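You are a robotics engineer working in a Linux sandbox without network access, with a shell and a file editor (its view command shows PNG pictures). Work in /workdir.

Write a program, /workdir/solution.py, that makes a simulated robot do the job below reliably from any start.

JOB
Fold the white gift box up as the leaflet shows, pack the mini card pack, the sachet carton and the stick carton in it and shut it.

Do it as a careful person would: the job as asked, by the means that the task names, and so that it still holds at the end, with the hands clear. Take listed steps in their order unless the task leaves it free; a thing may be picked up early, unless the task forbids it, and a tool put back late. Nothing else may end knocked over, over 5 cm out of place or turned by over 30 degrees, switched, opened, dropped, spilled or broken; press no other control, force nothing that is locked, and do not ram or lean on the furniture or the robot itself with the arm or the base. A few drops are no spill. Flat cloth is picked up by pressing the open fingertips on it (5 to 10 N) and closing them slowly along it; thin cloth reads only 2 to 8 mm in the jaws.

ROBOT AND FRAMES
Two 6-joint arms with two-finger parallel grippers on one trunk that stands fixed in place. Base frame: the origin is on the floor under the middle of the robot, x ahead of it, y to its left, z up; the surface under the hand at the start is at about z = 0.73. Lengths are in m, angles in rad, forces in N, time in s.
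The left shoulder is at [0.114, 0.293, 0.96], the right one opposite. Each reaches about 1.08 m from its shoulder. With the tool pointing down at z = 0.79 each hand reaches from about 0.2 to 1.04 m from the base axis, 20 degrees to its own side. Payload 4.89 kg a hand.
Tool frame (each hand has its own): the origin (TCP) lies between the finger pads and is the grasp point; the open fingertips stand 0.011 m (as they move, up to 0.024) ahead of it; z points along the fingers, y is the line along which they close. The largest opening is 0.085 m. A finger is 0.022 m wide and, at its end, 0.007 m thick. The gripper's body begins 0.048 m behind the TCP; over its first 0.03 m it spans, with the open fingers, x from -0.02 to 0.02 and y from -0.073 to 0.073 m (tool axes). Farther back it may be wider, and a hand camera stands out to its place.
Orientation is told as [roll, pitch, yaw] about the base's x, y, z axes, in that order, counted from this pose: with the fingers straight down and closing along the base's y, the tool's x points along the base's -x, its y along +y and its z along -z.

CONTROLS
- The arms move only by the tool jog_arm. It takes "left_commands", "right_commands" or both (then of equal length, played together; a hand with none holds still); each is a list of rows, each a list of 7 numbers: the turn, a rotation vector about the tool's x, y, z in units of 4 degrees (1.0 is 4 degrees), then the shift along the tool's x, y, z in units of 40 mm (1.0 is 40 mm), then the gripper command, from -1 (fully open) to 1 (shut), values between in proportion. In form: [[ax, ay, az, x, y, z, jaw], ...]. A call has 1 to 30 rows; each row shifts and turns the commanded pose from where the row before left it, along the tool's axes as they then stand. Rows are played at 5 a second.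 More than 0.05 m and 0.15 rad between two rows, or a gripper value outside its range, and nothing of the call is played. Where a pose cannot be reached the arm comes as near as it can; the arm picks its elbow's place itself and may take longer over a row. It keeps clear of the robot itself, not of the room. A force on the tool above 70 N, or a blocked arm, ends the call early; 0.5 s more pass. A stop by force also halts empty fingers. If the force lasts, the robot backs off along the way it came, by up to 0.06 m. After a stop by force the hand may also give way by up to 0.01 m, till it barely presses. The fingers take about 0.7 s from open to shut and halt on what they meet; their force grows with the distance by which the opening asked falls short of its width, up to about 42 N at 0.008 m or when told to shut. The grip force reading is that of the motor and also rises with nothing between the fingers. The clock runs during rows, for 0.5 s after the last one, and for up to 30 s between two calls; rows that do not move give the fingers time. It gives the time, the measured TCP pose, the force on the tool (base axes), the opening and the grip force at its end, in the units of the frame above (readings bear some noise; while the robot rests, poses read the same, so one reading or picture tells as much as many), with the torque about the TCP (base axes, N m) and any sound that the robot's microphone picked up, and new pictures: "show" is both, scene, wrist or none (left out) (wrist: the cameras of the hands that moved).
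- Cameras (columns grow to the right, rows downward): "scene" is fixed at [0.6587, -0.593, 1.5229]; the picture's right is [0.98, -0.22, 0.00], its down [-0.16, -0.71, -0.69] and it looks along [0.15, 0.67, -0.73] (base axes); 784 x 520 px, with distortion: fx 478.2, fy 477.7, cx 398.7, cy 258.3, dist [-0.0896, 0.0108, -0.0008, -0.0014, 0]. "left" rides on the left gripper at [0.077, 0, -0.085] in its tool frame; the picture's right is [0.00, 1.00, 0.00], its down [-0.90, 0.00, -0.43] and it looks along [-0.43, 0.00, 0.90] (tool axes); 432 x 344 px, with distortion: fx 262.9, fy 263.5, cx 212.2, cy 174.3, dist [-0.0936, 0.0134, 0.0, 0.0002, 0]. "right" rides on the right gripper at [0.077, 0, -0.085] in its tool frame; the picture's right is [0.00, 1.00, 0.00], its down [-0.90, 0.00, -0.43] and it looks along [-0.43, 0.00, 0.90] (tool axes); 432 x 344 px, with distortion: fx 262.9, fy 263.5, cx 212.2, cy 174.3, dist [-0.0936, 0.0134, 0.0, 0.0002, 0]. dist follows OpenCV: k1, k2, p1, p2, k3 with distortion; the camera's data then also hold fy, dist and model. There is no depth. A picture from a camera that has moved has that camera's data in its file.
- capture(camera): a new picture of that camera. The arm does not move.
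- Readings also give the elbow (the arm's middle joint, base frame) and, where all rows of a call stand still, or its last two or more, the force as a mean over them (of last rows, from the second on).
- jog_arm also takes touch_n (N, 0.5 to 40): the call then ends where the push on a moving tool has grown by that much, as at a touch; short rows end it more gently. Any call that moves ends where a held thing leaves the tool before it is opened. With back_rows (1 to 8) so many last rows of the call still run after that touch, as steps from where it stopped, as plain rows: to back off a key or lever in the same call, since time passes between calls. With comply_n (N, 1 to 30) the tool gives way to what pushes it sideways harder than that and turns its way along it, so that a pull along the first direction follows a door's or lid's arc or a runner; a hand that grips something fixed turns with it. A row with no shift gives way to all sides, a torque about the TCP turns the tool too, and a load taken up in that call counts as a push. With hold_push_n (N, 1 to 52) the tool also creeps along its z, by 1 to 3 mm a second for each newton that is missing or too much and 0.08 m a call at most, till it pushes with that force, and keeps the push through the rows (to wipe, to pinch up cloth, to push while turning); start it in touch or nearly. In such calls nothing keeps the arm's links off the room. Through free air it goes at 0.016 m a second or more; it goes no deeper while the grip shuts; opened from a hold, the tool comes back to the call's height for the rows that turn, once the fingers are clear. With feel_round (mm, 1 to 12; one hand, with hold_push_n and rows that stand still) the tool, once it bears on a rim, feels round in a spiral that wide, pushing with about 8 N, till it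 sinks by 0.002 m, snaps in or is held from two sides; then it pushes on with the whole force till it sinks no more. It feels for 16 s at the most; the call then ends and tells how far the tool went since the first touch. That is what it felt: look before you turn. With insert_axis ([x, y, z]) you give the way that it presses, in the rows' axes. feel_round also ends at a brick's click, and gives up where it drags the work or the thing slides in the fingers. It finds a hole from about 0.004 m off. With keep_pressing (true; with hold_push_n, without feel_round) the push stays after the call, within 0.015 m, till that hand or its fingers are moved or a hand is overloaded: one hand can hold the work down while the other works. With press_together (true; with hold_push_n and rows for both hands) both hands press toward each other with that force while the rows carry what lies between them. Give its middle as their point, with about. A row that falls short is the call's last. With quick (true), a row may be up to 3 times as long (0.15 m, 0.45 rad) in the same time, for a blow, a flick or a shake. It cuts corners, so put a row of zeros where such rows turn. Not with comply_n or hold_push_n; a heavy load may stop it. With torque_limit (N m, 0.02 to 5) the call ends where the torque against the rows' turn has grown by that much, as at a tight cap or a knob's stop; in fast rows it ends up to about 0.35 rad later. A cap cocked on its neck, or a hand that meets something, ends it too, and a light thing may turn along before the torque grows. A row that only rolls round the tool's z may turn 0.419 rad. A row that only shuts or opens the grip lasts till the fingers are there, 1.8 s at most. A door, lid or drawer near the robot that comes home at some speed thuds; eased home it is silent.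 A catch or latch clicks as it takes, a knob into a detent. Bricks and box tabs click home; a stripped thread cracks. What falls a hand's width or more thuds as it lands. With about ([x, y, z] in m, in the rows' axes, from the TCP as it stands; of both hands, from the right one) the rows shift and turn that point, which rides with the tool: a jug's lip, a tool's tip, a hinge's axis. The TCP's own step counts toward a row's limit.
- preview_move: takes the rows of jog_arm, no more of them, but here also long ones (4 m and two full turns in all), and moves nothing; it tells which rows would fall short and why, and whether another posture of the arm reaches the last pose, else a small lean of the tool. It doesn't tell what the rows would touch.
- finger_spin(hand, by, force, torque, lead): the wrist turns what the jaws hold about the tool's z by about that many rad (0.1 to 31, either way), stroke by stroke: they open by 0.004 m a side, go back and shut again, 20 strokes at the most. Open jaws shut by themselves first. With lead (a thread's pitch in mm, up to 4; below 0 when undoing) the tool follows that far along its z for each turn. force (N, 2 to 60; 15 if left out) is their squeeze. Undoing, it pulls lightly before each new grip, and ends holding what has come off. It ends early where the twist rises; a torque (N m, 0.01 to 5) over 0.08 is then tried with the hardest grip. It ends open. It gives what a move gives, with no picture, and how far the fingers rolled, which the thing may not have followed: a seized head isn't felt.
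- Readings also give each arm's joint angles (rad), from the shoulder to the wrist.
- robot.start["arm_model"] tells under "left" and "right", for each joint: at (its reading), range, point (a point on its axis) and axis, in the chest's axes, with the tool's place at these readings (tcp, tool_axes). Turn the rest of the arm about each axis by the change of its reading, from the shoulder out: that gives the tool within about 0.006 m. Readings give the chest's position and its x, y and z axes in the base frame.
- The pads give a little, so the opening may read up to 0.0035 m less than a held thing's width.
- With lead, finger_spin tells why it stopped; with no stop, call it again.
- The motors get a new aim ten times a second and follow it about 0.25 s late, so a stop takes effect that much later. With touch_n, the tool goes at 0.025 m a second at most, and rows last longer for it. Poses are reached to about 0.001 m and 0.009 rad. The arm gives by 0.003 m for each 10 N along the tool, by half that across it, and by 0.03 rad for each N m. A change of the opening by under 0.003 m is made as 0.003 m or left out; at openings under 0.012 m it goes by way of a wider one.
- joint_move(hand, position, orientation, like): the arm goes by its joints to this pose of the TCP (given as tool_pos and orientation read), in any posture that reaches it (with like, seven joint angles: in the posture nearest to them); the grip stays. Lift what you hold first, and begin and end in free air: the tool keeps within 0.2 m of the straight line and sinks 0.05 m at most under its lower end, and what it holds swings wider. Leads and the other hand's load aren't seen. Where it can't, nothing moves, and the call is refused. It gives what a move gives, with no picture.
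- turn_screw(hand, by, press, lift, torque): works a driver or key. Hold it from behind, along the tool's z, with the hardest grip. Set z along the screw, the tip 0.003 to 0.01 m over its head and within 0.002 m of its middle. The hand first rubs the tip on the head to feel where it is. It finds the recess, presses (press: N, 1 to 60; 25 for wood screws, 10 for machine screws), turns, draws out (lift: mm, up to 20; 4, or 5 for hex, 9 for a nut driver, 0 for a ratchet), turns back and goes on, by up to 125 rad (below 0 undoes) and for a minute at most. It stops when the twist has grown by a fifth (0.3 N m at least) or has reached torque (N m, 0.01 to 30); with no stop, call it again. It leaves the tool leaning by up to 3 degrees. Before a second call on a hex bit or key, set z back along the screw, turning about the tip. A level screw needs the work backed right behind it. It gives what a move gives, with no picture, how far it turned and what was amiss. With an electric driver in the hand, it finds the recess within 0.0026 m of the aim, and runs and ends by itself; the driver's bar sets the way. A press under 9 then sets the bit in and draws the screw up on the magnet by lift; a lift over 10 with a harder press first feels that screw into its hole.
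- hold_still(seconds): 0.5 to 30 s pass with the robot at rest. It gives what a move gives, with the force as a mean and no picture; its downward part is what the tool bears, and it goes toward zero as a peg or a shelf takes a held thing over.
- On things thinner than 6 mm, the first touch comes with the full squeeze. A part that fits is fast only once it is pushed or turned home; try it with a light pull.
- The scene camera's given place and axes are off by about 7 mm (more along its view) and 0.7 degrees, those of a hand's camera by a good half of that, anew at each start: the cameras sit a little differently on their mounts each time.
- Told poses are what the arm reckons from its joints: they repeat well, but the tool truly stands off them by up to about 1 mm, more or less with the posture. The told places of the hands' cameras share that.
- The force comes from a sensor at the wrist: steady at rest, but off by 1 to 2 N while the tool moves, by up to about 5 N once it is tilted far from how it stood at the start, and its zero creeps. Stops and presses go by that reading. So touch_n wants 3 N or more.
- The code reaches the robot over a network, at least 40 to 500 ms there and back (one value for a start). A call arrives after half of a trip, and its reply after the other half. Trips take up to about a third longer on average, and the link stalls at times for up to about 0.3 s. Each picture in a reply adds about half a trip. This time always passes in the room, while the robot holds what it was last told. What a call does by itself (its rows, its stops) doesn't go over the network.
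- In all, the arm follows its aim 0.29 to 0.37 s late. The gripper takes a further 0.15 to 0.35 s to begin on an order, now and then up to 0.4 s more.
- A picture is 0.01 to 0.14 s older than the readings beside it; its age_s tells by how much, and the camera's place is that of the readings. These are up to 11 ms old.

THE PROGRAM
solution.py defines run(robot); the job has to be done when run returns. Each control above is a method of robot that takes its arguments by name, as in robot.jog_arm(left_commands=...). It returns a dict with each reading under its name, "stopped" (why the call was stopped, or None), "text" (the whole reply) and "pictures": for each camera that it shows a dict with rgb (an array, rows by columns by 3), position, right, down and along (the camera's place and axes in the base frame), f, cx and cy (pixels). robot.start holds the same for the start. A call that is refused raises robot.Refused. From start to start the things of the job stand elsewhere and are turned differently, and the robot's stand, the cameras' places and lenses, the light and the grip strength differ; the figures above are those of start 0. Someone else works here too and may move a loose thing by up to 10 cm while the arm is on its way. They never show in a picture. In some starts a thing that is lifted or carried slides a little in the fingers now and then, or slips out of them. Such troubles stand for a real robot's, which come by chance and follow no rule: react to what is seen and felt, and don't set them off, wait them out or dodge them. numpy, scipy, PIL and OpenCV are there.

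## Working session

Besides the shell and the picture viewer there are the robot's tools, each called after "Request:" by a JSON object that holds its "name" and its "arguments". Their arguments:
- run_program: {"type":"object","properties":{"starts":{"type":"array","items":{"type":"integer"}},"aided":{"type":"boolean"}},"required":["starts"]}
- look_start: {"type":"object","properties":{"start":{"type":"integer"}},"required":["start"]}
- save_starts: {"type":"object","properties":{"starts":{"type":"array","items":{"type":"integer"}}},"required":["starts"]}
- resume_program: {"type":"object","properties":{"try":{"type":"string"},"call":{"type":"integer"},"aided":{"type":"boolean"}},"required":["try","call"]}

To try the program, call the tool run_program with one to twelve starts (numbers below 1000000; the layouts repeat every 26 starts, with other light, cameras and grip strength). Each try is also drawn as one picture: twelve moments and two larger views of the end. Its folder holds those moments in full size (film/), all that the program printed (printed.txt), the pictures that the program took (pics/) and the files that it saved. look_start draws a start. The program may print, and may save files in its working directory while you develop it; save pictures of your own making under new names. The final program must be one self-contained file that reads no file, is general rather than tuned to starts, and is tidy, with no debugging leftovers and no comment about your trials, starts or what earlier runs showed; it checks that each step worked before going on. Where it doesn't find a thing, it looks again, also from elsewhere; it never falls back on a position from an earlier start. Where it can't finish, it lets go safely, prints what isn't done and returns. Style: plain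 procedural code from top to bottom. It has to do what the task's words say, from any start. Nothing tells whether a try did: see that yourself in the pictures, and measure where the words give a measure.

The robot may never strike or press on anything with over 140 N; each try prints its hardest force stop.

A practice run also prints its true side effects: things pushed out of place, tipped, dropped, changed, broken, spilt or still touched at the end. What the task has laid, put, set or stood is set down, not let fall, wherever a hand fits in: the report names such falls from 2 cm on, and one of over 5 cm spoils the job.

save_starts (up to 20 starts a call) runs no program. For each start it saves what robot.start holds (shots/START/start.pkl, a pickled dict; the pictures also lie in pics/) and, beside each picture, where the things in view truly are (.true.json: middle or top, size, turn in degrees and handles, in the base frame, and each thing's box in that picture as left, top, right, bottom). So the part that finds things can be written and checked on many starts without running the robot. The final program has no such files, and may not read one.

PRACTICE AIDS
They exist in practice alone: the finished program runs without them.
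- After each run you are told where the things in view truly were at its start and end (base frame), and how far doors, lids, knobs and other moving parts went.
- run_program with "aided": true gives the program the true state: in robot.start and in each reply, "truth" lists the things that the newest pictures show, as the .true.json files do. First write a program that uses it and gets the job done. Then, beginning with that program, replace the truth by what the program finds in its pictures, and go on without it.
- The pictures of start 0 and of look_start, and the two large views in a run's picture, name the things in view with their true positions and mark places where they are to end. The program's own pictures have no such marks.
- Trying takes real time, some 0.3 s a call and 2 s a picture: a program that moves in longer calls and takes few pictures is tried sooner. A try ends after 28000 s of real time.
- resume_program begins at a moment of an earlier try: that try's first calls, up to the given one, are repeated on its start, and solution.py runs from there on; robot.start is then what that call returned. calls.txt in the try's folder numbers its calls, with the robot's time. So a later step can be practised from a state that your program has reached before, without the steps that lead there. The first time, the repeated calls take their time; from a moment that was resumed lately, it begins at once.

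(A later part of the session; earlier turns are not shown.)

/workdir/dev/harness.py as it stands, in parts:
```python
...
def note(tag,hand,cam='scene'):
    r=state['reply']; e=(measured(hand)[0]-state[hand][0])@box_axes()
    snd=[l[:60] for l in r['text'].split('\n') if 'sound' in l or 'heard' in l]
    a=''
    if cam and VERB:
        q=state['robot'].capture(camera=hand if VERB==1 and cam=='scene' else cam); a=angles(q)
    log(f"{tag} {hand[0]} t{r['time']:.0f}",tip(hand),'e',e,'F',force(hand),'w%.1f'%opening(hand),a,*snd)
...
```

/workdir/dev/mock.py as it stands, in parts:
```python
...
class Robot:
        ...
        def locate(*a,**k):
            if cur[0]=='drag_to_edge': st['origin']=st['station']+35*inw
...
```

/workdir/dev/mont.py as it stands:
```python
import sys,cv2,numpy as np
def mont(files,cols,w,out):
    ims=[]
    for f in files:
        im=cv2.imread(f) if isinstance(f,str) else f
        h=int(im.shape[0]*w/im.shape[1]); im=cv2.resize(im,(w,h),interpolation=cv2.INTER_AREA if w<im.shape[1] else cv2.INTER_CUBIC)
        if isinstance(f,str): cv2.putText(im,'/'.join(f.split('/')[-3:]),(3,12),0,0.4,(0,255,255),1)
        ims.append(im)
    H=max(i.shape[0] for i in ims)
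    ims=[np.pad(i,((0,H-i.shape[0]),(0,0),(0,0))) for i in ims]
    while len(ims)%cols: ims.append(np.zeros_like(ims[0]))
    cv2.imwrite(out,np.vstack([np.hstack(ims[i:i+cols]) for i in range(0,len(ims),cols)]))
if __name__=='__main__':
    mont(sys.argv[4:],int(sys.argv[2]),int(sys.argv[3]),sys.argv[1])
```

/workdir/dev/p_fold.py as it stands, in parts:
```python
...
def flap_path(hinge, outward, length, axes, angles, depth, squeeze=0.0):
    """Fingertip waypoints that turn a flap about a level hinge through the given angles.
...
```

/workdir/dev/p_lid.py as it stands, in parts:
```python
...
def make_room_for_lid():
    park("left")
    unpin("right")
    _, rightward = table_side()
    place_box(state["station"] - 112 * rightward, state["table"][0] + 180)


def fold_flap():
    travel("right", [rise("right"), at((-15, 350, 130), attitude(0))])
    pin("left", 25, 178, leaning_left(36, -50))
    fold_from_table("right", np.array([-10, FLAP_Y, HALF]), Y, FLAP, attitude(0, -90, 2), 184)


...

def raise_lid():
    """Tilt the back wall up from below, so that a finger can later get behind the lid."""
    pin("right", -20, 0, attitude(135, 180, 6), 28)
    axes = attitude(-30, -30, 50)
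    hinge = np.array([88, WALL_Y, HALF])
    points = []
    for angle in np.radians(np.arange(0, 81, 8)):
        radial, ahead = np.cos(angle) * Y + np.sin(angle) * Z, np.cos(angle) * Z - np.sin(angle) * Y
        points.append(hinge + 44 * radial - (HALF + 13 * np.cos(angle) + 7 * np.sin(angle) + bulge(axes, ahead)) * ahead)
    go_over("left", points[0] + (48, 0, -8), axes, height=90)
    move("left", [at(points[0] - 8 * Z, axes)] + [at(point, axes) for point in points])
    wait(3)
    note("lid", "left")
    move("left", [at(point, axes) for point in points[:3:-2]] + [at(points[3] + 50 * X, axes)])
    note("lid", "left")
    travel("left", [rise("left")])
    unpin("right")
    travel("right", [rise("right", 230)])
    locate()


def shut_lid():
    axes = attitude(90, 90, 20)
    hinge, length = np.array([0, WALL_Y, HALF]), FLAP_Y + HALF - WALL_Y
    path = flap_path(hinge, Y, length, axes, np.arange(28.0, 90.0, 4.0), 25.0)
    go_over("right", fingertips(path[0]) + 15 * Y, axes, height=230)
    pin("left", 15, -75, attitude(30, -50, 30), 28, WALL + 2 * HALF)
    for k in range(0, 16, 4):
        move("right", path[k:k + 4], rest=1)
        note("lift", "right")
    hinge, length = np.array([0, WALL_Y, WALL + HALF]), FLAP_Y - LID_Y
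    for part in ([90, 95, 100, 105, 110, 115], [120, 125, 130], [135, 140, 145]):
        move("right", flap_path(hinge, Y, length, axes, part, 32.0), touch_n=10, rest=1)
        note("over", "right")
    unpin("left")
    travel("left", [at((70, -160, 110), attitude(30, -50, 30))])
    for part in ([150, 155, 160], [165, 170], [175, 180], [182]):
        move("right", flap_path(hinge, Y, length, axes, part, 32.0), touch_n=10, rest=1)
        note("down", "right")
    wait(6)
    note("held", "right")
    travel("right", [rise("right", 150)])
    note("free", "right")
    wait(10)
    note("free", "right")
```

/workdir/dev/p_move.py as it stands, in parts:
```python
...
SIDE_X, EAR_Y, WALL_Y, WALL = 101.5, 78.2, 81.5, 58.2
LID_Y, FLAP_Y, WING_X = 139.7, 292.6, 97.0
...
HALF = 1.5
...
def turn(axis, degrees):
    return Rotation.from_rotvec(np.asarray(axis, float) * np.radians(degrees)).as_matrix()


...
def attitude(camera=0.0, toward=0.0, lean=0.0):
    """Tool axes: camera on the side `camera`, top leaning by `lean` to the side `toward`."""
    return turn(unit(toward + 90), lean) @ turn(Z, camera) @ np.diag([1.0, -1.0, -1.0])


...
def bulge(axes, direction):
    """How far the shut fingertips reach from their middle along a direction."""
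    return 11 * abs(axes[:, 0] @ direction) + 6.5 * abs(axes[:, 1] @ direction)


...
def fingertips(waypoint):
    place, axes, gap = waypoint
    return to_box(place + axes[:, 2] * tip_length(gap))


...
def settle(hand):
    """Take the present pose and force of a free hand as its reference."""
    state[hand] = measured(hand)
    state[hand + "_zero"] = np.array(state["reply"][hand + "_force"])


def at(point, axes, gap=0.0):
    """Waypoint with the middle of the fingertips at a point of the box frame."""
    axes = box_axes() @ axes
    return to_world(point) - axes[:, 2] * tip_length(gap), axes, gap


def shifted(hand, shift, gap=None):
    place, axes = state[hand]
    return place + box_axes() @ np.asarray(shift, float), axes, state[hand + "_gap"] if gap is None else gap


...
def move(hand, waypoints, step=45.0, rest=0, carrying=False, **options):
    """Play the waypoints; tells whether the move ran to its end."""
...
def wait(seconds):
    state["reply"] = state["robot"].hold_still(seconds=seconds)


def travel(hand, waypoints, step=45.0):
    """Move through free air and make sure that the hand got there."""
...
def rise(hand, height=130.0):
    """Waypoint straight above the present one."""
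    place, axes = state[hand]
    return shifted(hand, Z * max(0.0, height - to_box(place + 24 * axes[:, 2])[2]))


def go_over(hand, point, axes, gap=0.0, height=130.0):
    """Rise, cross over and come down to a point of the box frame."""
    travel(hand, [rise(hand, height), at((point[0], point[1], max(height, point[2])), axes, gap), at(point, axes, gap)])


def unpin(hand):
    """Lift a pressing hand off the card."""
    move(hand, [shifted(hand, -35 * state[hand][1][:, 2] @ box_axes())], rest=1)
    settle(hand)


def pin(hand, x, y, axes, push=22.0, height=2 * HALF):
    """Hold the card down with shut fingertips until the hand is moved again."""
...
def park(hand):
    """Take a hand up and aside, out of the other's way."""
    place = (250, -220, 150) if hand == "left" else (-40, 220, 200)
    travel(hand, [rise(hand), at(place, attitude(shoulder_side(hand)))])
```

View /workdir/dev/m1.png

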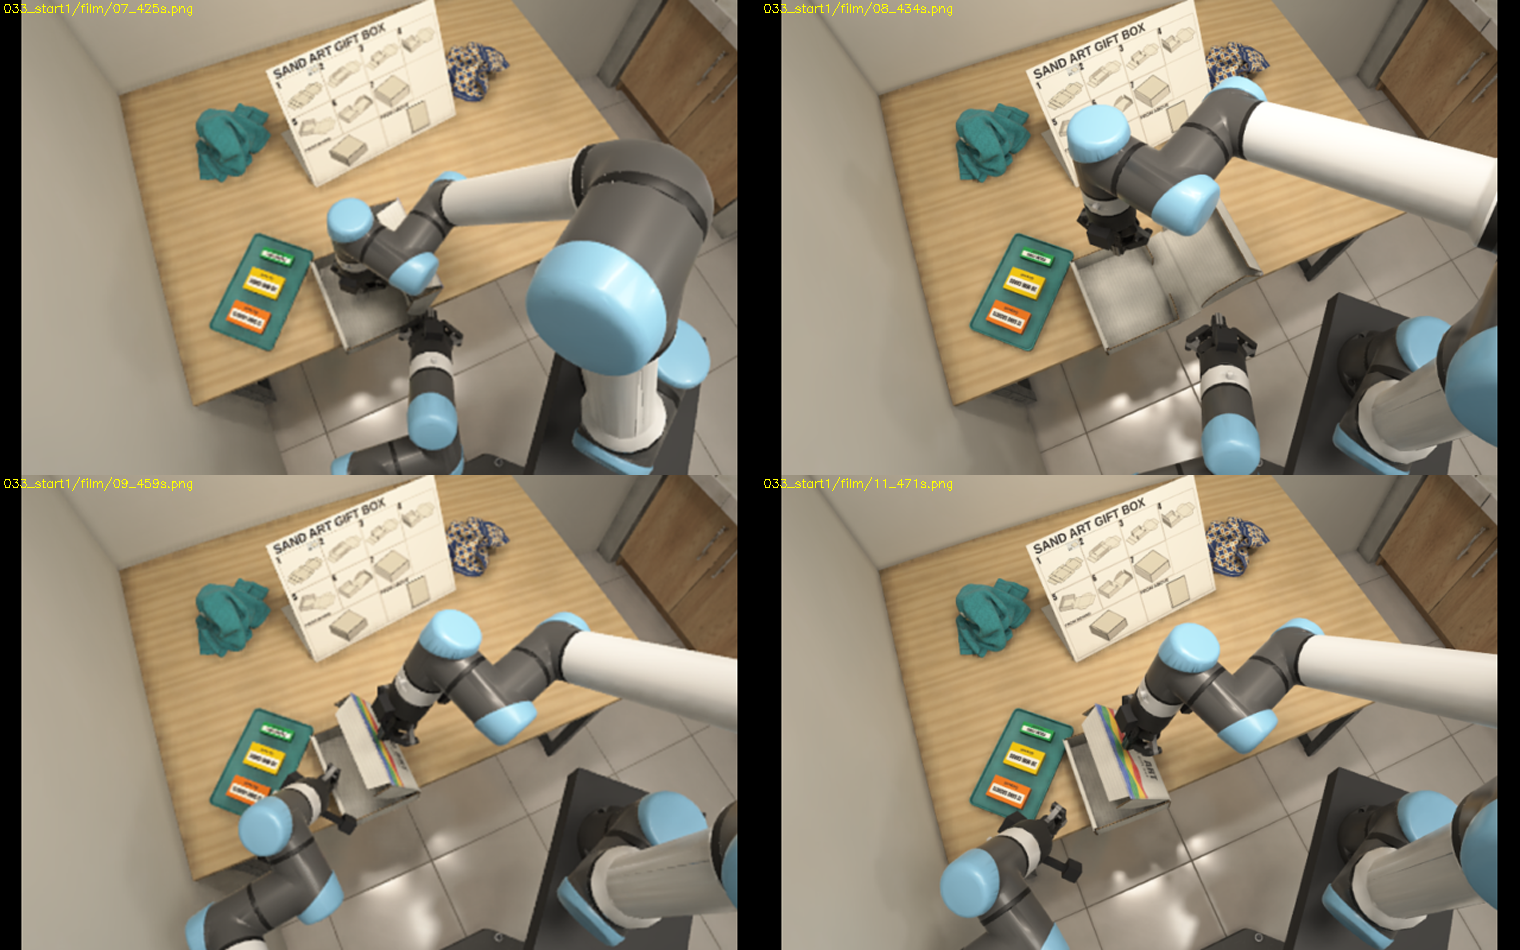

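```bash
cd /workdir; python - <<'E'
s=open('dev/p_lid.py').read()
s=s.replace('pin("right", -20, 0, attitude(135, 180, 6), 28)','pin("right", -20, -15, attitude(175, 180, 6), 28)')
s=s.replace('np.arange(0, 81, 8)','np.arange(0, 73, 8)')
i=s.index('def shut_lid')
s=s[:i]+'''def shut_lid():
    axes = attitude(90, 90, 20)
    hinge, length = np.array([0, WALL_Y, HALF]), FLAP_Y + HALF - WALL_Y
    path = flap_path(hinge, Y, length, axes, np.arange(24.0, 90.0, 4.0), 25.0)
    go_over("right", fingertips(path[0]) + 15 * Y, axes, height=230)
    pin("left", 15, -73, attitude(30, -60, 35), 20, WALL + 2 * HALF)
    move("right", path, rest=1)
    note("lift", "right")
    hinge, length = np.array([0, WALL_Y, WALL + HALF]), FLAP_Y - LID_Y
    for part in ([90, 95, 100, 105, 110, 115], [120, 125, 130], [135, 140]):
        move("right", flap_path(hinge, Y, length, axes, part, 32.0), touch_n=10, rest=1)
        note("over", "right")
    move("left", [shifted("left", (0, -6, 12)), shifted("left", (30, -50, 30))], rest=1)
    note("off", "left")
    for part in ([145, 150, 155], [160], [165, 170], [175, 180], [182]):
        move("right", flap_path(hinge, Y, length, axes, part, 32.0), touch_n=10, rest=1)
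        note("down", "right")
    wait(6)
    note("held", "right")
    move("right", [shifted("right", 20 * Z)], step=4, rest=1)
    note("free", "right")
    travel("right", [rise("right", 190)])
    note("free", "right")
    wait(10)
    note("free", "right")
'''
open('dev/p_lid.py','w').write(s)
E
dev/mk raise_lid,shut_lid 32 fold_near_wing
```

```text
resume 032_start1 ['159', '408.3', 's', 'jog_arm']
```

Request:
{"name": "resume_program", "arguments": {"try": "032_start1", "call": 159, "aided": true}}

```text
start 1: the program ran to its end; ended at 503 s after 46 calls; force stops 0; side effects: none; picture: runs/034_start1/film.png
truly, at the start (base frame, m): white gift box middle [0.554, -0.578, 0.731], turned 133.0 degrees; mini card pack middle [0.801, -0.339, 0.742], turned 2.0 degrees; white gift box inside top [0.553, -0.579, 0.733], turned 133.0 degrees; sachet carton middle [0.798, -0.259, 0.742], turned 1.0 degrees; stick carton middle [0.803, -0.406, 0.742], turned 3.0 degrees; white gift box back wall middle [0.473, -0.654, 0.731], turned to -0.0 degrees (shut 90.0, open 0.0); white gift box right back ear middle [0.386, -0.556, 0.731], turned to 0.0 degrees (shut 90.0, open 0.0); white gift box right side middle [0.464, -0.483, 0.731], turned to 0.0 degrees (shut 90.0, open 0.0); white gift box lid middle [0.397, -0.726, 0.731], turned to 0.0 degrees (shut 90.0, open 0.0); white gift box left back ear middle [0.565, -0.746, 0.731], turned to 0.0 degrees (shut 90.0, open 0.0); white gift box right lid wing middle [0.312, -0.641, 0.731], turned to 0.0 degrees (shut 90.0, open 0.0); white gift box left side middle [0.644, -0.673, 0.731], turned to 0.0 degrees (shut 90.0, open 0.0); white gift box front wall middle [0.635, -0.502, 0.731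], turned to -0.0 degrees (shut 90.0, open 0.0); white gift box left lid wing middle [0.476, -0.815, 0.731], turned to 0.0 degrees (shut 90.0, open 0.0); white gift box right front ear middle [0.543, -0.409, 0.731], turned to -0.0 degrees (shut 90.0, open 0.0); white gift box wall top middle [0.658, -0.479, 0.731], turned to -0.0 degrees (shut 90.0, open 0.0)
truly, at the end (base frame, m): white gift box middle [0.594, -0.39, 0.731], turned 138.0 degrees; mini card pack middle [0.801, -0.339, 0.742], turned 2.0 degrees; white gift box inside top [0.592, -0.391, 0.733], turned 138.0 degrees; sachet carton middle [0.798, -0.259, 0.742], turned 1.0 degrees; stick carton middle [0.803, -0.406, 0.742], turned 3.0 degrees; white gift box wall top middle [0.647, -0.332, 0.79], turned to 88.1 degrees (shut 90.0, open 0.0); white gift box right front ear middle [0.593, -0.283, 0.761], turned to 89.6 degrees (shut 90.0, open 0.0); white gift box lid flap middle [0.55, -0.437, 0.914], turned to 102.1 degrees (shut 90.0, open 0.0); white gift box front wall middle [0.649, -0.329, 0.761], turned to 89.5 degrees (shut 90.0, open 0.0); white gift box inner wall middle [0.644, -0.334, 0.761], turned to 91.2 degrees (shut 90.0, open 0.0); white gift box right side middle [0.518, -0.321, 0.761], turned to 89.4 degrees (shut 90.0, open 0.0); white gift box lid middle [0.524, -0.466, 0.85], turned to 53.7 degrees (shut 90.0, open 0.0); white gift box left lid wing middle [0.609, -0.513, 0.849], turned to 96.9 degrees (shut 90.0, open 0.0); white gift box right lid wing middle [0.469, -0.385, 0.848], turned to 94.3 degrees (shut 90.0, open 0.0); gift tray middle [0.8, -0.327, 0.736], turned 2.0 degrees; white gift box left side middle [0.669, -0.458, 0.761], turned to 89.4 degrees (shut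 90.0, open 0.0)
truly, parts that move: white gift box back wall turns from 90 (shut) to 0 (open) degrees: -0 at the start, -0 to 90.4 on the way, 87.5 at the end; white gift box right back ear turns from 90 (shut) to 0 (open) degrees: 0 at the start, 0 to 90 on the way, 90 at the end; white gift box right side turns from 90 (shut) to 0 (open) degrees: 0 at the start, 0 to 89.4 on the way, 89.4 at the end; white gift box lid turns from 90 (shut) to 0 (open) degrees: 0 at the start, -1.5 to 91.3 on the way, 53.7 at the end; white gift box left back ear turns from 90 (shut) to 0 (open) degrees: 0 at the start, 0 to 90 on the way, 90 at the end; white gift box right lid wing turns from 90 (shut) to 0 (open) degrees: 0 at the start, 0 to 94.5 on the way, 94.3 at the end; white gift box left side turns from 90 (shut) to 0 (open) degrees: 0 at the start, 0 to 90 on the way, 89.4 at the end; white gift box front wall turns from 90 (shut) to 0 (open) degrees: -0 at the start, -0 to 90.4 on the way, 89.5 at the end
```

```bash
cd /workdir; dev/last
```

```text
== raise_lid t408
pin r t416 [-21.1 -15.3 3.6] e [0. 0. 0.] F [4.3 3.1 27.5] w0.0 
lid l t426 [91.2 117.2 33.2] e [3.1 4.5 -4.5] F [7.7 9.6 -8.7] w0.0 rbe:84 iw:91 fw:90 wt:88 ls:89 lbe:84 rlw:94 bw:35 rs:89 l:-1
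lid l t428 [137.6 131.8 -2.3] e [-0.3 -0. 0.8] F [-0.1 -0.1 0.2] w0.0 iw:91 fw:90 wt:88 ls:89 rbe:83 lbe:81 rlw:94 rs:89 bw:20 l:-2
 loc [-5.5 -1.5] 1.8 rlw:94 rbe:83 rs:89 wt:88 l:-2 bw:20 lf:102 iw:91 fw:90 ls:89 lbe:81
== shut_lid t435
pin l t449 [14.8 -71.8 61.6] e [0. 0. 0.] F [7. -1.7 20.7] w0.0 
lift r t454 [0.3 99.9 189.1] e [0.1 1. 0.5] F [0.1 1.2 -0.8] w0.0 wt:88 lf:102 fw:90 iw:91 l:16 rs:89 llw:97 rlw:94 ls:89 rbe:89 bw:77
over r t459 [-0.2 39.3 174.4] e [-0.3 0.6 1.1] F [-0.2 1.6 0.8] w0.0 wt:88 lf:102 fw:90 iw:91 l:24 rlw:94 llw:97 rs:89 ls:89 bw:90 rbe:90
over r t462 [-0.6 9.3 158.1] e [-0.7 0.3 1.2] F [-0.3 1.5 0.7] w0.0 wt:88 lf:102 fw:90 iw:91 l:39 rlw:94 llw:97 rs:89 ls:89 bw:90 rbe:90
over r t464 [-0.4 -7.4 142.8] e [-0.5 0.4 1.3] F [-0.5 0.9 1.] w0.0 wt:88 lf:102 fw:90 iw:91 l:49 rlw:94 llw:97 rs:89 bw:90 ls:89 rbe:90
off l t466 [44.5 -121.2 79.8] e [-0.6 1.7 -11.7] F [0. 0.3 -0.4] w0.0 l:46 lf:102 wt:88 rfe:90 fw:90 iw:91 llw:97 rlw:94 rs:89 bw:90 rbe:90
down r t469 [-0.8 -26.9 113.6] e [-0.9 0.2 0.5] F [0.1 0.1 1.4] w0.0 l:62 lf:102 wt:88 rfe:90 fw:90 iw:91 llw:97 rlw:94 bw:90 rs:89 ls:89
down r t471 [-0.6 -31. 103.9] e [-0.7 0.7 1.4] F [-0.5 0.5 1.4] w0.0 l:67 lf:102 wt:88 rfe:90 fw:90 iw:91 llw:97 rlw:94 bw:90 rs:89 ls:89
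down r t474 [-0.5 -36.6 85.1] e [-0.6 0.4 1.] F [0.3 0.1 1.7] w0.0 l:78 lf:102 wt:88 rfe:90 fw:90 iw:91 llw:97 rlw:94 bw:90 rs:89 ls:89
down r t476 [-0.3 -39.3 65.8] e [-0.3 0.2 0.8] F [-0.4 0.1 1.5] w0.0 l:89 wt:88 lf:102 iw:91 rfe:90 fw:90 llw:97 rlw:94 bw:90 rs:89 ls:89
down r t478 [-0.7 -39.9 62.3] e [-0.7 -0.3 1.1] F [0.4 -0.3 2.5] w0.0 l:91 wt:88 lf:102 iw:91 fw:90 rfe:90 llw:97 rlw:94 bw:90 rs:89 ls:89
held r t485 [-0.7 -39.9 62.] e [-0.7 -0.3 0.8] F [0.2 -0.4 1.7] w0.0 l:91 wt:88 lf:102 iw:91 fw:90 rfe:90 llw:97 rlw:94 bw:90 rs:89 ls:89
free r t488 [-0.3 -39.4 82.2] e [-0.3 0.2 1.] F [-0.1 -0.1 0.3] w0.0 l:83 lf:102 wt:88 rfe:90 iw:91 fw:90 llw:97 rlw:94 bw:88 rs:89 ls:89
free r t491 [-0. -39. 190.7] e [0. 0. 0.] F [0. 0. 0.] w0.0 wt:88 rfe:90 lf:102 fw:90 iw:91 rs:89 l:54 llw:97 rlw:94 ls:89
free r t502 [-0.1 -39. 190.7] e [-0.1 0. 0.] F [-0.1 0.1 0.1] w0.0 wt:88 rfe:90 lf:102 fw:90 iw:91 rs:89 l:54 llw:97 rlw:94 ls:89
```

```bash
cd /workdir; cat runs/024*/log.txt | sed 's/  */ /g' | cut -c1-150 | head -50
```

```text
== exp t10
edge r t28 [-167.9 15.5 0.3] e [-4.3 0.5 2.8] F [-12.8 -0.7 2.7] w0.0 
prised r t31 [-157.4 16. 33.3] e [-3.2 0.9 2.1] F [-9.5 1.7 1.6] w0.0 ls:35
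folded146/0 r t38 [-76.8 14.9 29.3] e [-2.6 -0.2 2.7] F [-6.1 1. 5.9] w0.0 ls:141 lbe:-13 lfe:-13
back r t42 [-155.5 15.6 21.6] e [0. 0.5 0.3] F [0.6 0. 0. ] w0.0 ls:75
folded146/0 r t47 [-77.3 14.7 29.4] e [-3.1 -0.3 2.8] F [-7.4 0.5 4. ] w0.0 ls:141 lbe:-13 lfe:-13
back r t50 [-155.8 15.1 21.3] e [-0.3 0.1 -0. ] F [0.6 0.1 0.2] w0.0 ls:79
folded146/8 r t64 [-76.8 15.1 28.8] e [-2.6 0. 2.2] F [-7. -0.2 4.5] w0.0 ls:142 lbe:-14 lfe:-14
back r t67 [-155.6 15.3 21.3] e [-0.1 0.2 -0. ] F [0.4 0.2 0.1] w0.0 ls:84
folded146/25 r t98 [-76.9 15.1 29.2] e [-2.7 0. 2.6] F [-6.6 1.2 4.3] w0.0 ls:141 lbe:-14 lfe:-14
back r t101 [-155.4 15.1 21.8] e [0.1 0. 0.5] F [ 0.3 -0. -0.1] w0.0 ls:84
folded155/0 r t106 [-73.7 14.8 25.8] e [-3.3 -0.2 4.9] F [-10.1 -0.6 8.7] w0.0 ls:147 lbe:-28 lfe:-28
back r t109 [-148.7 15.5 28.1] e [0.4 0.5 0.2] F [ 0.4 -0.2 0.2] w0.0 ls:86 lbe:-10 lfe:-10
folded155/8 r t123 [-73.2 14.8 25.5] e [-2.8 -0.2 4.6] F [-8.7 0.2 7.9] w0.0 ls:147 lbe:-28 lfe:-28
back r t126 [-148.7 14.9 28.5] e [ 0.4 -0.2 0.6] F [ 0.3 -0.2 0. ] w0.0 ls:88 lbe:-13 lfe:-13
folded163/0 r t132 [-70.3 14.6 21.7] e [-2.5 -0.4 6.5] F [-6.6 0.4 11.3] w0.0 ls:155 lbe:-57 lfe:-57
back r t135 [-153.5 14.8 23.3] e [ 0.6 -0.3 0.4] F [0.8 0. 0. ] w0.0 ls:90 lbe:-28 lfe:-28
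later r t156 [-153.5 14.8 23.3] e [ 0.6 -0.3 0.4] F [0.6 0.1 0.1] w0.0 ls:90 lbe:-28 lfe:-28
```

View /workdir/runs/034_start1/film.png

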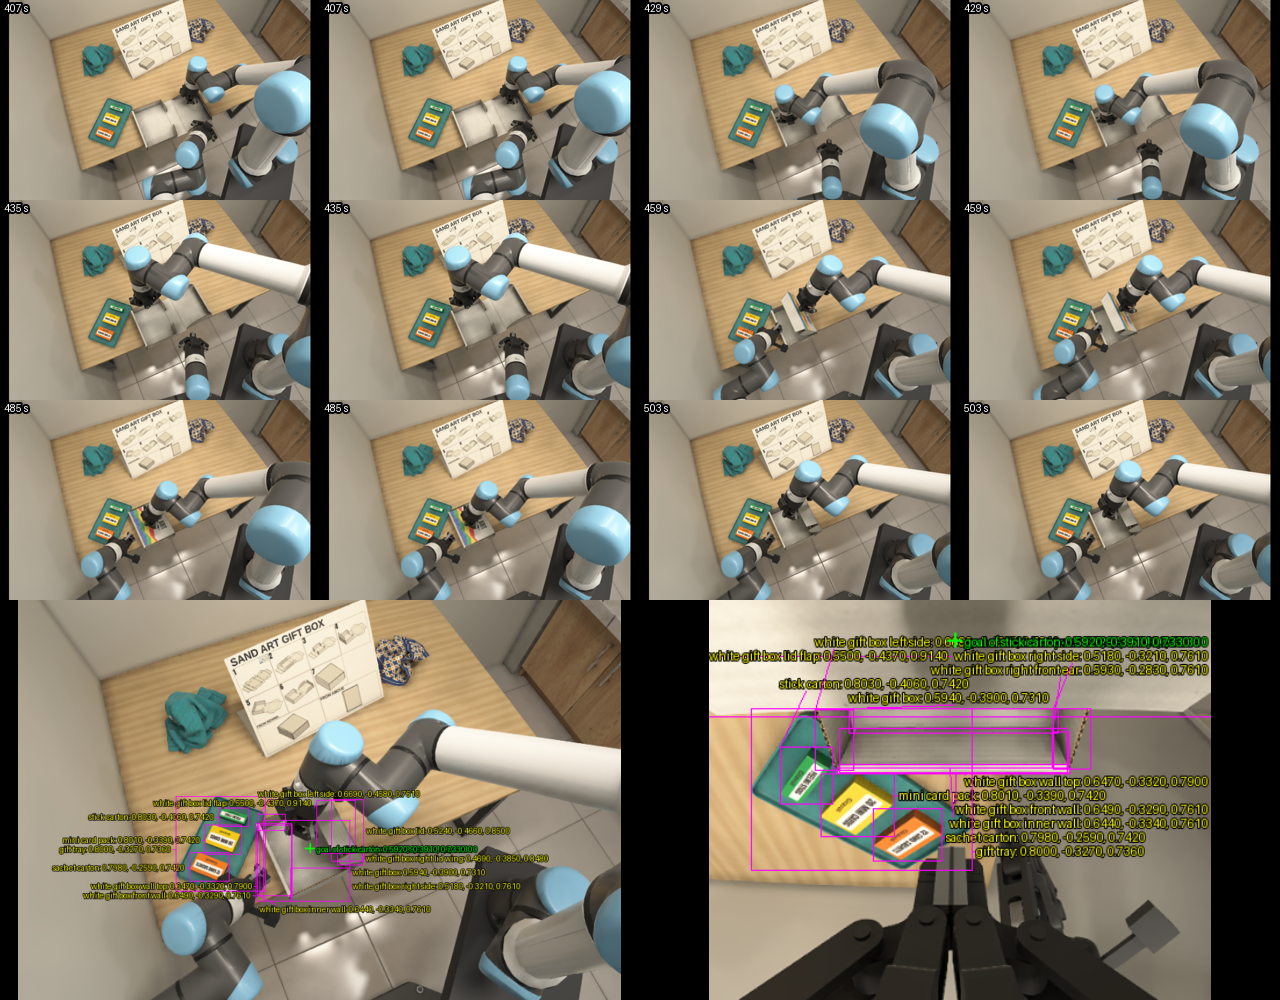

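```bash
cd /workdir
python - <<'E'
s=open('dev/p_lid.py').read()
s=s.replace('attitude(0, -90, 2), 184)','attitude(0, -90, 2), 138)')
i=s.index('def raise_lid')
s=s[:i]+'''def raise_lid():
    """Tilt the back wall up from below, so that a finger can later get behind the lid."""
    pin("right", -20, -15, attitude(175, 180, 6), 28)
    axes = attitude(-25, -25, 50)
    hinge = np.array([83, WALL_Y, HALF])
    points = []
    for angle in np.radians(np.arange(0, 65, 4)):
        radial, ahead = np.cos(angle) * Y + np.sin(angle) * Z, np.cos(angle) * Z - np.sin(angle) * Y
        points.append(hinge + 112 * radial - (HALF + 13 * np.cos(angle) + 7 * np.sin(angle) + bulge(axes, ahead)) * ahead)
    go_over("left", points[0] + (48, 0, -8), axes, height=90)
    move("left", [at(points[0] - 8 * Z, axes)] + [at(point, axes) for point in points])
    wait(3)
    note("lid", "left")
    move("left", [at(point, axes) for point in points[:3:-3]] + [at(points[3] + 50 * X, axes)])
    note("lid", "left")
    travel("left", [rise("left")])
    unpin("right")
    travel("right", [rise("right", 230)])
    locate()


def lid_frame(angle):
    """Directions along the lid and out of its top, with the lid tipped over from upright."""
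    cos, sin = np.cos(np.radians(angle)), np.sin(np.radians(angle))
    return cos * Z - sin * Y, cos * Y + sin * Z


def fork(angle, radius=60.0, pitch=None):
    """Open right hand with one finger on the lid and, unless a pitch is given, the other behind the back wall."""
    radial, normal = lid_frame(angle)
    front = np.array([45, WALL_Y, WALL + HALF]) + radius * radial + HALF * normal
    if pitch is None:
        pitch = np.degrees(np.arccos((WALL_Y + HALF - front[1]) / FORK))
    rear = turn(X, -pitch) @ Y
    return at(front + rear * FORK / 2 + normal * max(0.0, 6.5 * rear @ normal), attitude(0, 90, pitch), FORK)


def on_flap(angle, slope, reach, axes):
    """Left fingertip on the flap, which hangs `slope` degrees inward of plumb, `reach` from its crease."""
    radial, normal = lid_frame(180 - slope + 0)
    hang, outside = turn(X, slope) @ -Z, turn(X, slope) @ -Y
    crease = np.array([45, WALL_Y, WALL + HALF]) + (FLAP_Y - LID_Y) * lid_frame(angle)[0]
    corner = -sum(np.sign(axes[:, k] @ outside) * half * axes[:, k] for k, half in ((0, 11), (1, 6.5)))
    return at(crease + reach * hang + HALF * outside - corner, axes)


FORK = 70.0


def tip_lid_over():
    axes = attitude(0, 90, 25)
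    rising = flap_path(np.array([45, WALL_Y, HALF]), Y, FLAP_Y + HALF - WALL_Y, axes, np.arange(14.0, 90.0, 4.0), 22.0)
    rear = turn(X, -25) @ Y * FORK / 2
    rising = [at(fingertips(waypoint) + rear, axes, FORK) for waypoint in rising]
    go_over("right", fingertips(rising[0]) + 28 * Y, axes, FORK, height=230)
    pin("left", 70, -74, attitude(-40, -40, 45), 18, WALL + 2 * HALF)
    move("right", rising, rest=1)
    note("lift", "right")
    move("right", [fork(angle, 128, 25) for angle in np.arange(0, 51, 5)], rest=1)
    note("over", "right")
    move("right", [fork(50, 60, 37)], step=10)
    move("right", [fork(50)], step=3, rest=1)
    note("fork", "right")


def tuck_flap():
    axes = attitude(-40, -40, 45)
    unpin("left")
    move("left", [shifted("left", -35 * Y), on_flap(62, -62, 36, axes)], rest=1)
    settle("left")
    move("right", [fork(angle) for angle in (54, 58, 62)], rest=1)
    note("fork", "right")
    move("left", [on_flap(62, slope, 36, axes) for slope in np.arange(-55, -7, 6)], rest=1)
    note("flap", "left")
    note("flap", "right", None)
    for angle, slope, reach in ((66, -5, 35), (69, -3, 33), (72, -2, 28), (75, -4, 21)):
        move("right", [fork(angle)], rest=1)
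        move("left", [on_flap(angle, slope, reach, axes)], rest=1)
        note("tuck", "left")
        note("tuck", "right", None)
    move("left", [shifted("left", (0, -25, 3)), shifted("left", (40, -45, 40))], step=10, rest=1)
    note("off", "left")
    for angle in (80, 85, 90, 93):
        move("right", [fork(angle)], step=2, rest=1)
        note("down", "right")
    wait(5)
    move("right", [shifted("right", (0, 8, 15))], step=4, rest=1)
    note("free", "right")
    travel("right", [rise("right", 190)])
    wait(10)
    note("free", "right")
'''
s=s.replace('''    radial, normal = lid_frame(180 - slope + 0)
''','')
open('dev/p_lid.py','w').write(s)
E
cat dev/mock.py; dev/mk fold_flap,fold_far_wing,fold_near_wing,raise_lid,tip_lid_over,tuck_flap 32 make_room_for_lid
```

```text
"dev/mock.py stages  : kinematic dry run; prints per stage worst stretch L (max 817), |q6|, clearance"
import sys,os,pickle; sys.path.insert(0,'/workdir/dev'); os.chdir('/workdir')
from kin import *
import kin
CASES={'S':((792,102),179,(0,575)),'S+':((800,60),198,(0,600)),'S-':((750,40),161,(0,560)),'T1':((554,-578),133,(-45,622)),'T20':((515,-587),153,(-45,612)),'T-':((570,-570),117,(-45,640)),'T22':((756,-331),134,(-45,610))}
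class F:
    def __matmul__(s,o): return 10.
    def __getitem__(s,i): return 20.
    __array_ufunc__=None
class Robot:
    def __init__(s,turned):
        d=pickle.load(open(f'shots/{1 if turned else 24}/start.pkl','rb')); s.q={h:np.delete(d[h+'_joint angles'],2) for h in('left','right')}
        s.P={h:fk(h,s.q[h]) for h in s.q}; s.w={h:0.085 for h in s.q}; s.t=0; s.reset(); s.start=s.rep()
    def reset(s): s.m={'Ll':0,'Lr':0,'q6':0,'lim':9,'c':(9,''),'own':(9,''),'z':(9,''),'dq':0}
    def rep(s):
        r={'stopped':None,'text':'','time':s.t}
        for h,(p,R) in s.P.items():
            r.update({h+'_tool_pos':p,h+'_orientation':Rot.from_matrix(R@np.diag([-1.,1,-1])).as_euler('xyz'),h+'_force':np.zeros(3),h+'_grip_width':s.w[h],h+'_joint angles':np.insert(s.q[h],2,0)})
        return r
    def jog_arm(s,left_commands=None,right_commands=None,**k):
        C={h:c for h,c in(('left',left_commands),('right',right_commands)) if c}; n=max(map(len,C.values())); assert n<=30; m=s.m
        for i in range(n):
            for h,c in C.items():
                r=np.array(c[i]); p,R=s.P[h]; assert np.linalg.norm(r[3:6])*.04<=.05 and np.linalg.norm(r[:3])*np.radians(4)<=.15,r
                s.P[h]=p+R@r[3:6]*.04,R@Rot.from_rotvec(r[:3]*4,degrees=True).as_matrix(); s.w[h]=(1-r[6])*.0425
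                q,L=ik(h,*s.P[h],s.q[h]); m['dq']=max(m['dq'],abs(q-s.q[h]).max()); s.q[h]=q; m['L'+h[0]]=max(m['L'+h[0]],L); m['q6']=max(m['q6'],abs(q[5]))
                m['lim']=min(m['lim'],(q-LO)[:5].min(),(HI-q)[:5].min(),q[4],np.pi-q[4]); m['own']=min(m['own'],own(h,q,s.w[h]))
                for nm,(a,b,rr) in caps(h,q,s.w[h]).items():
                    if nm in('fing','upper'): continue
                    for e in(a,b):
                        fl=0.73 if e[:2]@s.inw>s.edge-rr else 0.80 if e[0]<0.19+rr else 0
                        m['z']=min(m['z'],(e[2]-rr-fl,h[0]+nm))
            m['c']=min(m['c'],clear(s.q['left'],s.q['right'],s.w['left'],s.w['right']))
        s.t+=n*.2+.8; return s.rep()
    def hold_still(s,seconds): return s.rep()
def dry(stages,only=None):
    res={}
    for name,(p,yaw,tab) in CASES.items():
        if only and name not in only: continue
        g={}
        for part in('move','see','fold','pack','lid'):
            if os.path.exists(f'dev/p_{part}.py'): exec(open(f'dev/p_{part}.py').read(),g)
        st=g['state']; rb=Robot(tab[0]!=0); rb.inw=g['unit'](tab[0])[:2]; rb.edge=tab[1]/1000
        st.update(robot=rb,reply=rb.start,origin=np.r_[p,730.],yaw=yaw,table=tab)
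        for h in('left','right'): g['settle'](h); st[h+'_gap']=85.
        inw,rw=g['table_side'](); st['station']=inw*(tab[1]+65)+rw*(120 if tab[0]==0 else max(-150,st['origin']@rw-35))+[0,0,730]
        def locate(*a,**k):
            if cur[0]=='drag_to_edge': st['origin']=st['station']+35*inw
        cur=['']; g.update(locate=locate,note=lambda*a,**k:None,force=lambda h:F(),print=lambda*a:None)
        if os.path.exists('dev/mock_extra.py'): exec(open('dev/mock_extra.py').read(),g)
        for s in stages:
            cur[0]=s; rb.reset(); t=rb.t; g[s](); m=rb.m
            f=lambda v,lim:f"{v[0]*1000:.0f}{v[1]}" if v[0]<lim else ''
            res.setdefault(s,[]).append(f"{name} {m['Ll']*1000:.0f}/{m['Lr']*1000:.0f} "+' '.join(x for x in[f"q6={np.degrees(m['q6']):.0f}" if m['q6']>2.9 else '',f"lim{np.degrees(m['lim']):.0f}" if m['lim']<.2 else '',f"dq{np.degrees(m['dq']):.0f}" if m['dq']>.35 else '',f(m['c'],.05),f(m['own'],.04),f(m['z'],.02)] if x))
        res.setdefault('time',[]).append('%.0f'%rb.t)
    for s,v in res.items(): print(s,' | '.join(v))
if __name__=='__main__': dry(sys.argv[1].split(','),sys.argv[2].split(',') if len(sys.argv)>2 else None)
resume 032_start1 ['119', '293.3', 's', 'jog_arm']
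```

```bash
cd /workdir; python - <<'E'
s=open('dev/p_lid.py').read()
s=s.replace('''    corner = -sum(np.sign(axes[:, k] @ outside) * half * axes[:, k] for k, half in ((0, 11), (1, 6.5)))
''','''    corner = -11 * axes[:, 0] + 6.5 * np.sign(axes[1, 1]) * axes[:, 1]
''').replace('on_flap(62, -62, 36, axes)','on_flap(62, -68, 36, axes)')
open('dev/p_lid.py','w').write(s)
E
python dev/mock.py drag_to_edge,fold_far_side,square_up,make_room_for_lid,fold_flap,fold_far_wing,fold_near_wing,raise_lid,tip_lid_over,tuck_flap | tail -5;  dev/mk fold_flap,fold_far_wing,fold_near_wing,raise_lid,tip_lid_over,tuck_flap 32 make_room_for_lid
```

```text
fold_near_wing S 562/631  | S+ 578/655  | S- 552/617  | T1 736/407  | T20 739/389 32w3-upper | T- 747/429  | T22 685/452 
raise_lid S 562/706  | S+ 575/726  | S- 554/695  | T1 687/526 36w2-upper | T20 694/499 6w2-upper -52lw2 | T- 696/548  | T22 629/608 
tip_lid_over S 515/706  | S+ 527/726  | S- 508/695  | T1 633/526 lim9 29w3-upper | T20 631/499 lim9 -6w3-upper | T- 650/548  | T22 625/608 lim7
tuck_flap S 361/502  | S+ 383/524  | S- 347/488  | T1 655/300  | T20 648/281 lim10 | T- 673/320  | T22 651/365 
time 232 | 232 | 232 | 229 | 228 | 230 | 231
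resume 032_start1 ['119', '293.3', 's', 'jog_arm']
```

```bash
cd /workdir; python - <<'E'
s=open('dev/p_lid.py').read()
s=s.replace('axes = attitude(-25, -25, 50)','axes = attitude(-48, -48, 48)').replace('''    travel("left", [rise("left")])
    unpin("right")
    travel("right", [rise("right", 230)])''','''    park("left")
    unpin("right")
    travel("right", [rise("right", 230)])''')
open('dev/p_lid.py','w').write(s)
E
python dev/mock.py drag_to_edge,fold_far_side,square_up,make_room_for_lid,fold_flap,fold_far_wing,fold_near_wing,raise_lid,tip_lid_over,tuck_flap | tail -4;  dev/mk fold_flap,fold_far_wing,fold_near_wing,raise_lid,tip_lid_over,tuck_flap 32 make_room_for_lid
```

```text
raise_lid S 539/706  | S+ 554/726  | S- 530/695  | T1 698/526  | T20 702/499  | T- 709/548  | T22 647/608 
tip_lid_over S 343/706  | S+ 364/726  | S- 330/695  | T1 633/526 lim9 | T20 625/499 lim9 | T- 650/548  | T22 625/608 lim7
tuck_flap S 361/502  | S+ 383/524  | S- 347/488  | T1 655/300  | T20 648/281 lim10 | T- 673/320  | T22 651/365 
time 233 | 234 | 233 | 230 | 229 | 231 | 232
resume 032_start1 ['119', '293.3', 's', 'jog_arm']
```

Request:
{"name": "resume_program", "arguments": {"try": "032_start1", "call": 119, "aided": true}}

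```text
start 1: the program ran to its end; ended at 520 s after 100 calls; force stops 0; side effects: none; picture: runs/035_start1/film.png
truly, at the start (base frame, m): white gift box middle [0.554, -0.578, 0.731], turned 133.0 degrees; mini card pack middle [0.801, -0.339, 0.742], turned 2.0 degrees; white gift box inside top [0.553, -0.579, 0.733], turned 133.0 degrees; sachet carton middle [0.798, -0.259, 0.742], turned 1.0 degrees; stick carton middle [0.803, -0.406, 0.742], turned 3.0 degrees; white gift box back wall middle [0.473, -0.654, 0.731], turned to -0.0 degrees (shut 90.0, open 0.0); white gift box right back ear middle [0.386, -0.556, 0.731], turned to 0.0 degrees (shut 90.0, open 0.0); white gift box right side middle [0.464, -0.483, 0.731], turned to 0.0 degrees (shut 90.0, open 0.0); white gift box lid middle [0.397, -0.726, 0.731], turned to 0.0 degrees (shut 90.0, open 0.0); white gift box left back ear middle [0.565, -0.746, 0.731], turned to 0.0 degrees (shut 90.0, open 0.0); white gift box right lid wing middle [0.312, -0.641, 0.731], turned to 0.0 degrees (shut 90.0, open 0.0); white gift box left side middle [0.644, -0.673, 0.731], turned to 0.0 degrees (shut 90.0, open 0.0); white gift box front wall middle [0.635, -0.502, 0.731], turned to -0.0 degrees (shut 90.0, open 0.0); white gift box left lid wing middle [0.476, -0.815, 0.731], turned to 0.0 degrees (shut 90.0, open 0.0); white gift box right front ear middle [0.543, -0.409, 0.731], turned to -0.0 degrees (shut 90.0, open 0.0); white gift box wall top middle [0.658, -0.479, 0.731], turned to -0.0 degrees (shut 90.0, open 0.0)
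truly, at the end (base frame, m): white gift box middle [0.595, -0.389, 0.731], turned 139.0 degrees; mini card pack middle [0.801, -0.339, 0.742], turned 2.0 degrees; white gift box inside top [0.594, -0.39, 0.733], turned 139.0 degrees; sachet carton middle [0.798, -0.259, 0.742], turned 1.0 degrees; stick carton middle [0.803, -0.406, 0.742], turned 3.0 degrees; white gift box lid flap middle [0.553, -0.439, 0.932], turned to 64.4 degrees (shut 90.0, open 0.0); white gift box right lid wing middle [0.471, -0.39, 0.85], turned to 96.5 degrees (shut 90.0, open 0.0); white gift box lid middle [0.528, -0.468, 0.851], turned to 51.1 degrees (shut 90.0, open 0.0); white gift box right front ear middle [0.591, -0.282, 0.761], turned to 89.6 degrees (shut 90.0, open 0.0); white gift box wall top middle [0.646, -0.329, 0.79], turned to 85.2 degrees (shut 90.0, open 0.0); white gift box front wall middle [0.648, -0.327, 0.761], turned to 89.5 degrees (shut 90.0, open 0.0); white gift box inner wall middle [0.644, -0.332, 0.762], turned to 94.0 degrees (shut 90.0, open 0.0); white gift box right side middle [0.518, -0.323, 0.761], turned to 89.0 degrees (shut 90.0, open 0.0); white gift box right back ear middle [0.488, -0.403, 0.761], turned to 86.4 degrees (shut 90.0, open 0.0); white gift box back wall middle [0.53, -0.465, 0.754], turned to 50.1 degrees (shut 90.0, open 0.0); white gift box left side middle [0.673, -0.455, 0.761], turned to 89.1 degrees (shut 90.0, open 0.0)
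truly, parts that move: white gift box back wall turns from 90 (shut) to 0 (open) degrees: -0 at the start, -0.3 to 90.4 on the way, 50.1 at the end; white gift box right back ear turns from 90 (shut) to 0 (open) degrees: 0 at the start, 0 to 90 on the way, 86.4 at the end; white gift box right side turns from 90 (shut) to 0 (open) degrees: 0 at the start, 0 to 89.5 on the way, 89 at the end; white gift box lid turns from 90 (shut) to 0 (open) degrees: 0 at the start, -0.4 to 85.2 on the way, 51.1 at the end; white gift box left back ear turns from 90 (shut) to 0 (open) degrees: 0 at the start, 0 to 90 on the way, 86.4 at the end; white gift box right lid wing turns from 90 (shut) to 0 (open) degrees: 0 at the start, 0 to 163 on the way, 96.5 at the end; white gift box left side turns from 90 (shut) to 0 (open) degrees: 0 at the start, 0 to 90.1 on the way, 89.1 at the end; white gift box front wall turns from 90 (shut) to 0 (open) degrees: -0 at the start, -0 to 90.4 on the way, 89.5 at the end
```

```bash
cd /workdir; dev/last
```

```text
== fold_flap t293
pin l t308 [24.1 177.9 8.1] e [0. 0. 0.] F [4.8 -2.7 20.7] w0.0 
edge r t314 [-10.8 348.6 0.1] e [-0.8 2.8 2.6] F [-0.2 9.8 6.6] w0.0 
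prised r t317 [-11. 340. 26.7] e [-0.9 2.5 1.1] F [-0.9 9.9 2.1] w0.0 lf:33 rbe:83 lbe:80 rs:90 ls:90 iw:90 rfe:90
folded r t331 [-10.9 272.9 27.] e [-0.8 0.1 -0.] F [-0.4 2. 1.2] w0.0 lf:134 rbe:83 lbe:80 rs:90 ls:90 iw:90 rfe:90
== fold_far_wing t333
edge r t342 [-151.9 229.5 0.2] e [-5.9 1.5 2.7] F [-16.3 3. 1.7] w0.0 
prised r t345 [-144.4 229.4 26.3] e [-4.3 1.3 1.9] F [-11.9 4.2 1.9] w0.0 llw:32 rbe:83 lf:79 lbe:80 rs:90 ls:90 iw:90 rfe:90
folded r t360 [-72.6 228.4 12.] e [-0.6 0.4 1.1] F [-1.6 1.1 3.1] w0.0 llw:162 rbe:83 lf:79 lbe:80 rs:90 ls:90 iw:90 rfe:90
 loc [1.7 -2.] 0.1 llw:96 lf:79 lbe:80 ls:90 rfe:90 rbe:83 rs:90
== fold_near_wing t374
pin r t381 [-40.2 205.6 3.] e [0. 0. 0.] F [1.9 0.5 20.1] w0.0 
folded l t399 [67.4 222.9 17.4] e [-0.1 0.9 1.9] F [2.5 0.6 2.6] w0.0 rlw:163 llw:96 lf:79 rbe:83 lbe:80 rs:89 ls:90 iw:90 wt:89
== raise_lid t404
pin r t412 [-21.2 -14.8 3.5] e [0. 0. 0.] F [4.7 5.4 27.7] w0.0 
lid l t423 [83.7 147.9 92.] e [0.5 0.4 -1.9] F [3.4 0.8 -3.3] w0.0 rlw:98 iw:94 fw:90 wt:85 ls:89 rbe:87 lbe:87 bw:59 l:15 rs:89 lf:86
lid l t426 [132.7 195.1 1.5] e [-0.3 -0.8 -0.4] F [-0.6 -0.6 -0.9] w0.0 iw:94 fw:90 wt:85 ls:89 rlw:97 lbe:81 rs:89 bw:23 rbe:83 l:8
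 loc [-7.4 0.8] 5.0 wt:85 iw:94 fw:90 ls:89 lbe:81 rs:89 rbe:83 bw:23 llw:96 l:8 rlw:97
== tip_lid_over t436
pin l t452 [69.9 -74.3 67.6] e [0. 0. 0.] F [3.2 0.6 23.5] w0.0 
lift r t457 [46.9 134.4 177.] e [1.7 0.1 0.5] F [0.9 -2.1 -6.9] w70.5 l:21 wt:85 lf:79 rlw:97 fw:90 iw:94 rs:89 llw:96 rbe:88 bw:70 lbe:88
over r t461 [47. 16.8 132.2] e [1.9 -0.3 2.3] F [1.1 -1.6 -5.7] w70.5 rfe:90 l:48 rlw:97 wt:85 lf:79 fw:90 iw:94 rs:89 rbe:90 bw:90 llw:96
fork r t466 [47.5 59.1 75.2] e [2.4 -0.6 1.6] F [0.7 -0.8 -2.6] w70.7 rbe:90 l:48 bw:90 rlw:96 wt:85 fw:90 iw:94 rs:89 lf:79 lbe:90 llw:96
== tuck_flap t466
fork r t471 [46.9 55.3 69.1] e [1.8 -0.7 2.] F [1. -2.1 -2.7] w70.7 rbe:90 lf:79 bw:90 l:54 rlw:96 wt:85 rs:89 fw:90 iw:94 lbe:90 llw:96
flap l t474 [47.3 -73. 89.4] e [0.6 0.1 0.4] F [0.4 -1.4 0.7] w0.0 rbe:90 lf:112 bw:90 wt:85 rfe:90 l:56 rlw:96 iw:94 fw:90 rs:89 lbe:90
flap r t474 [46.9 55.4 68.5] e [1.9 -0.6 1.5] F [1. -1.9 -4.7] w70.5 
tuck l t477 [47. -72.5 80.3] e [0.2 0.1 0.9] F [0.8 -1.1 1.1] w0.0 rbe:90 lf:114 rfe:90 wt:85 bw:90 l:61 rlw:96 iw:94 fw:90 rs:89 lbe:90
tuck r t477 [46.3 54.1 66.3] e [1.2 -1. 1.7] F [1.2 -2. -4.1] w70.5 
tuck l t480 [46.6 -75. 74.6] e [-0.3 -0.6 0.7] F [0.5 -0.9 1.] w0.0 rbe:90 rfe:90 lf:113 wt:85 bw:90 l:64 rlw:96 iw:94 fw:90 rs:89 lbe:90
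tuck r t480 [46.7 53.1 63.9] e [1.7 -1.4 1.4] F [0.4 -1.7 -4.2] w70.5 
tuck l t484 [46.8 -76.5 71.7] e [-0. -0.2 0.4] F [0.8 -1.1 -0.1] w0.0 rbe:90 rfe:90 lf:110 wt:85 bw:90 l:67 rlw:96 iw:94 fw:90 rs:89 lbe:90
tuck r t484 [46.6 53.2 62.5] e [1.4 -0.6 2.1] F [1.5 -1.9 -2.9] w70.7 
tuck l t487 [46.9 -79. 71.3] e [0. 0.1 0.7] F [0.2 -0.6 -0.9] w0.0 rbe:90 rfe:90 lf:108 wt:85 bw:90 l:69 rlw:96 iw:94 fw:90 rs:89 lbe:90
tuck r t487 [46.8 52.6 60.5] e [1.8 -0.7 2.3] F [-0.3 -1.3 -1.6] w70.7 
off l t490 [86.7 -124.7 110.8] e [-0.2 -0.6 0.1] F [-0.2 0.2 -0.1] w0.0 rbe:90 bw:90 l:70 rlw:96 rs:89 rfe:90 lf:80 wt:85 lbe:90 fw:90 iw:94
down r t492 [47.1 51.9 55.5] e [2. -0.9 1.4] F [0.8 -3.4 -3.7] w70.7 rbe:90 bw:90 l:75 rlw:96 rs:89 rfe:90 lf:79 lbe:90 wt:85 fw:90 iw:94
down r t494 [46.7 51. 52.2] e [1.7 -1.4 2.5] F [1.8 -2.9 -2.9] w70.7 rbe:90 bw:90 l:80 rlw:96 rs:89 rfe:90 lf:70 lbe:90 wt:85 fw:90 iw:94
down r t496 [46.8 50.5 48.4] e [1.7 -1.5 3.3] F [2.4 -3.2 0.4] w71.3 rbe:90 bw:90 l:83 rlw:96 rs:89 rfe:90 lbe:90 lf:56 wt:85 fw:90 iw:94
down r t498 [46.7 50.4 45.9] e [1.6 -1.7 3.8] F [2.8 -3.2 4.9] w72.1 rbe:90 bw:90 l:85 rlw:96 rs:89 rfe:90 lbe:90 lf:45 wt:85 fw:90 iw:94
free r t507 [47.2 58.6 57.5] e [2.1 -1.4 0.9] F [1. -2.9 -5.7] w70.5 rbe:89 bw:86 l:78 rlw:96 rs:89 rfe:90 lf:64 wt:85 lbe:89 fw:90 iw:94
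free r t520 [46.1 60.5 197.6] e [-0.1 -0.1 -0.2] F [-0.1 -0.1 -0.1] w70.5 lf:64 rlw:96 l:51 rfe:90 wt:85 fw:90 iw:94 rs:89 rbe:86 bw:50 lbe:86
```

```bash
cd /workdir; python - <<'E'
s=open('dev/p_lid.py').read()
s=s.replace('for angle in (54, 58, 62)]','for angle in (54, 58, 62, 67)]').replace('move("right", [fork(angle)], rest=1)\n        move("left"','move("right", [fork(angle + 6)], rest=1)\n        move("left"').replace('for angle in (80, 85, 90, 93):','for angle in (86, 91, 95, 98):')
open('dev/p_lid.py','w').write(s)
E
dev/mk tuck_flap 35 tip_lid_over; python dev/mont.py dev/m1.png 3 500 runs/035_start1/film/{06,07,08,09,10,11}*
```

```text
resume 035_start1 ['184', '465.8', 's', 'jog_arm']
```

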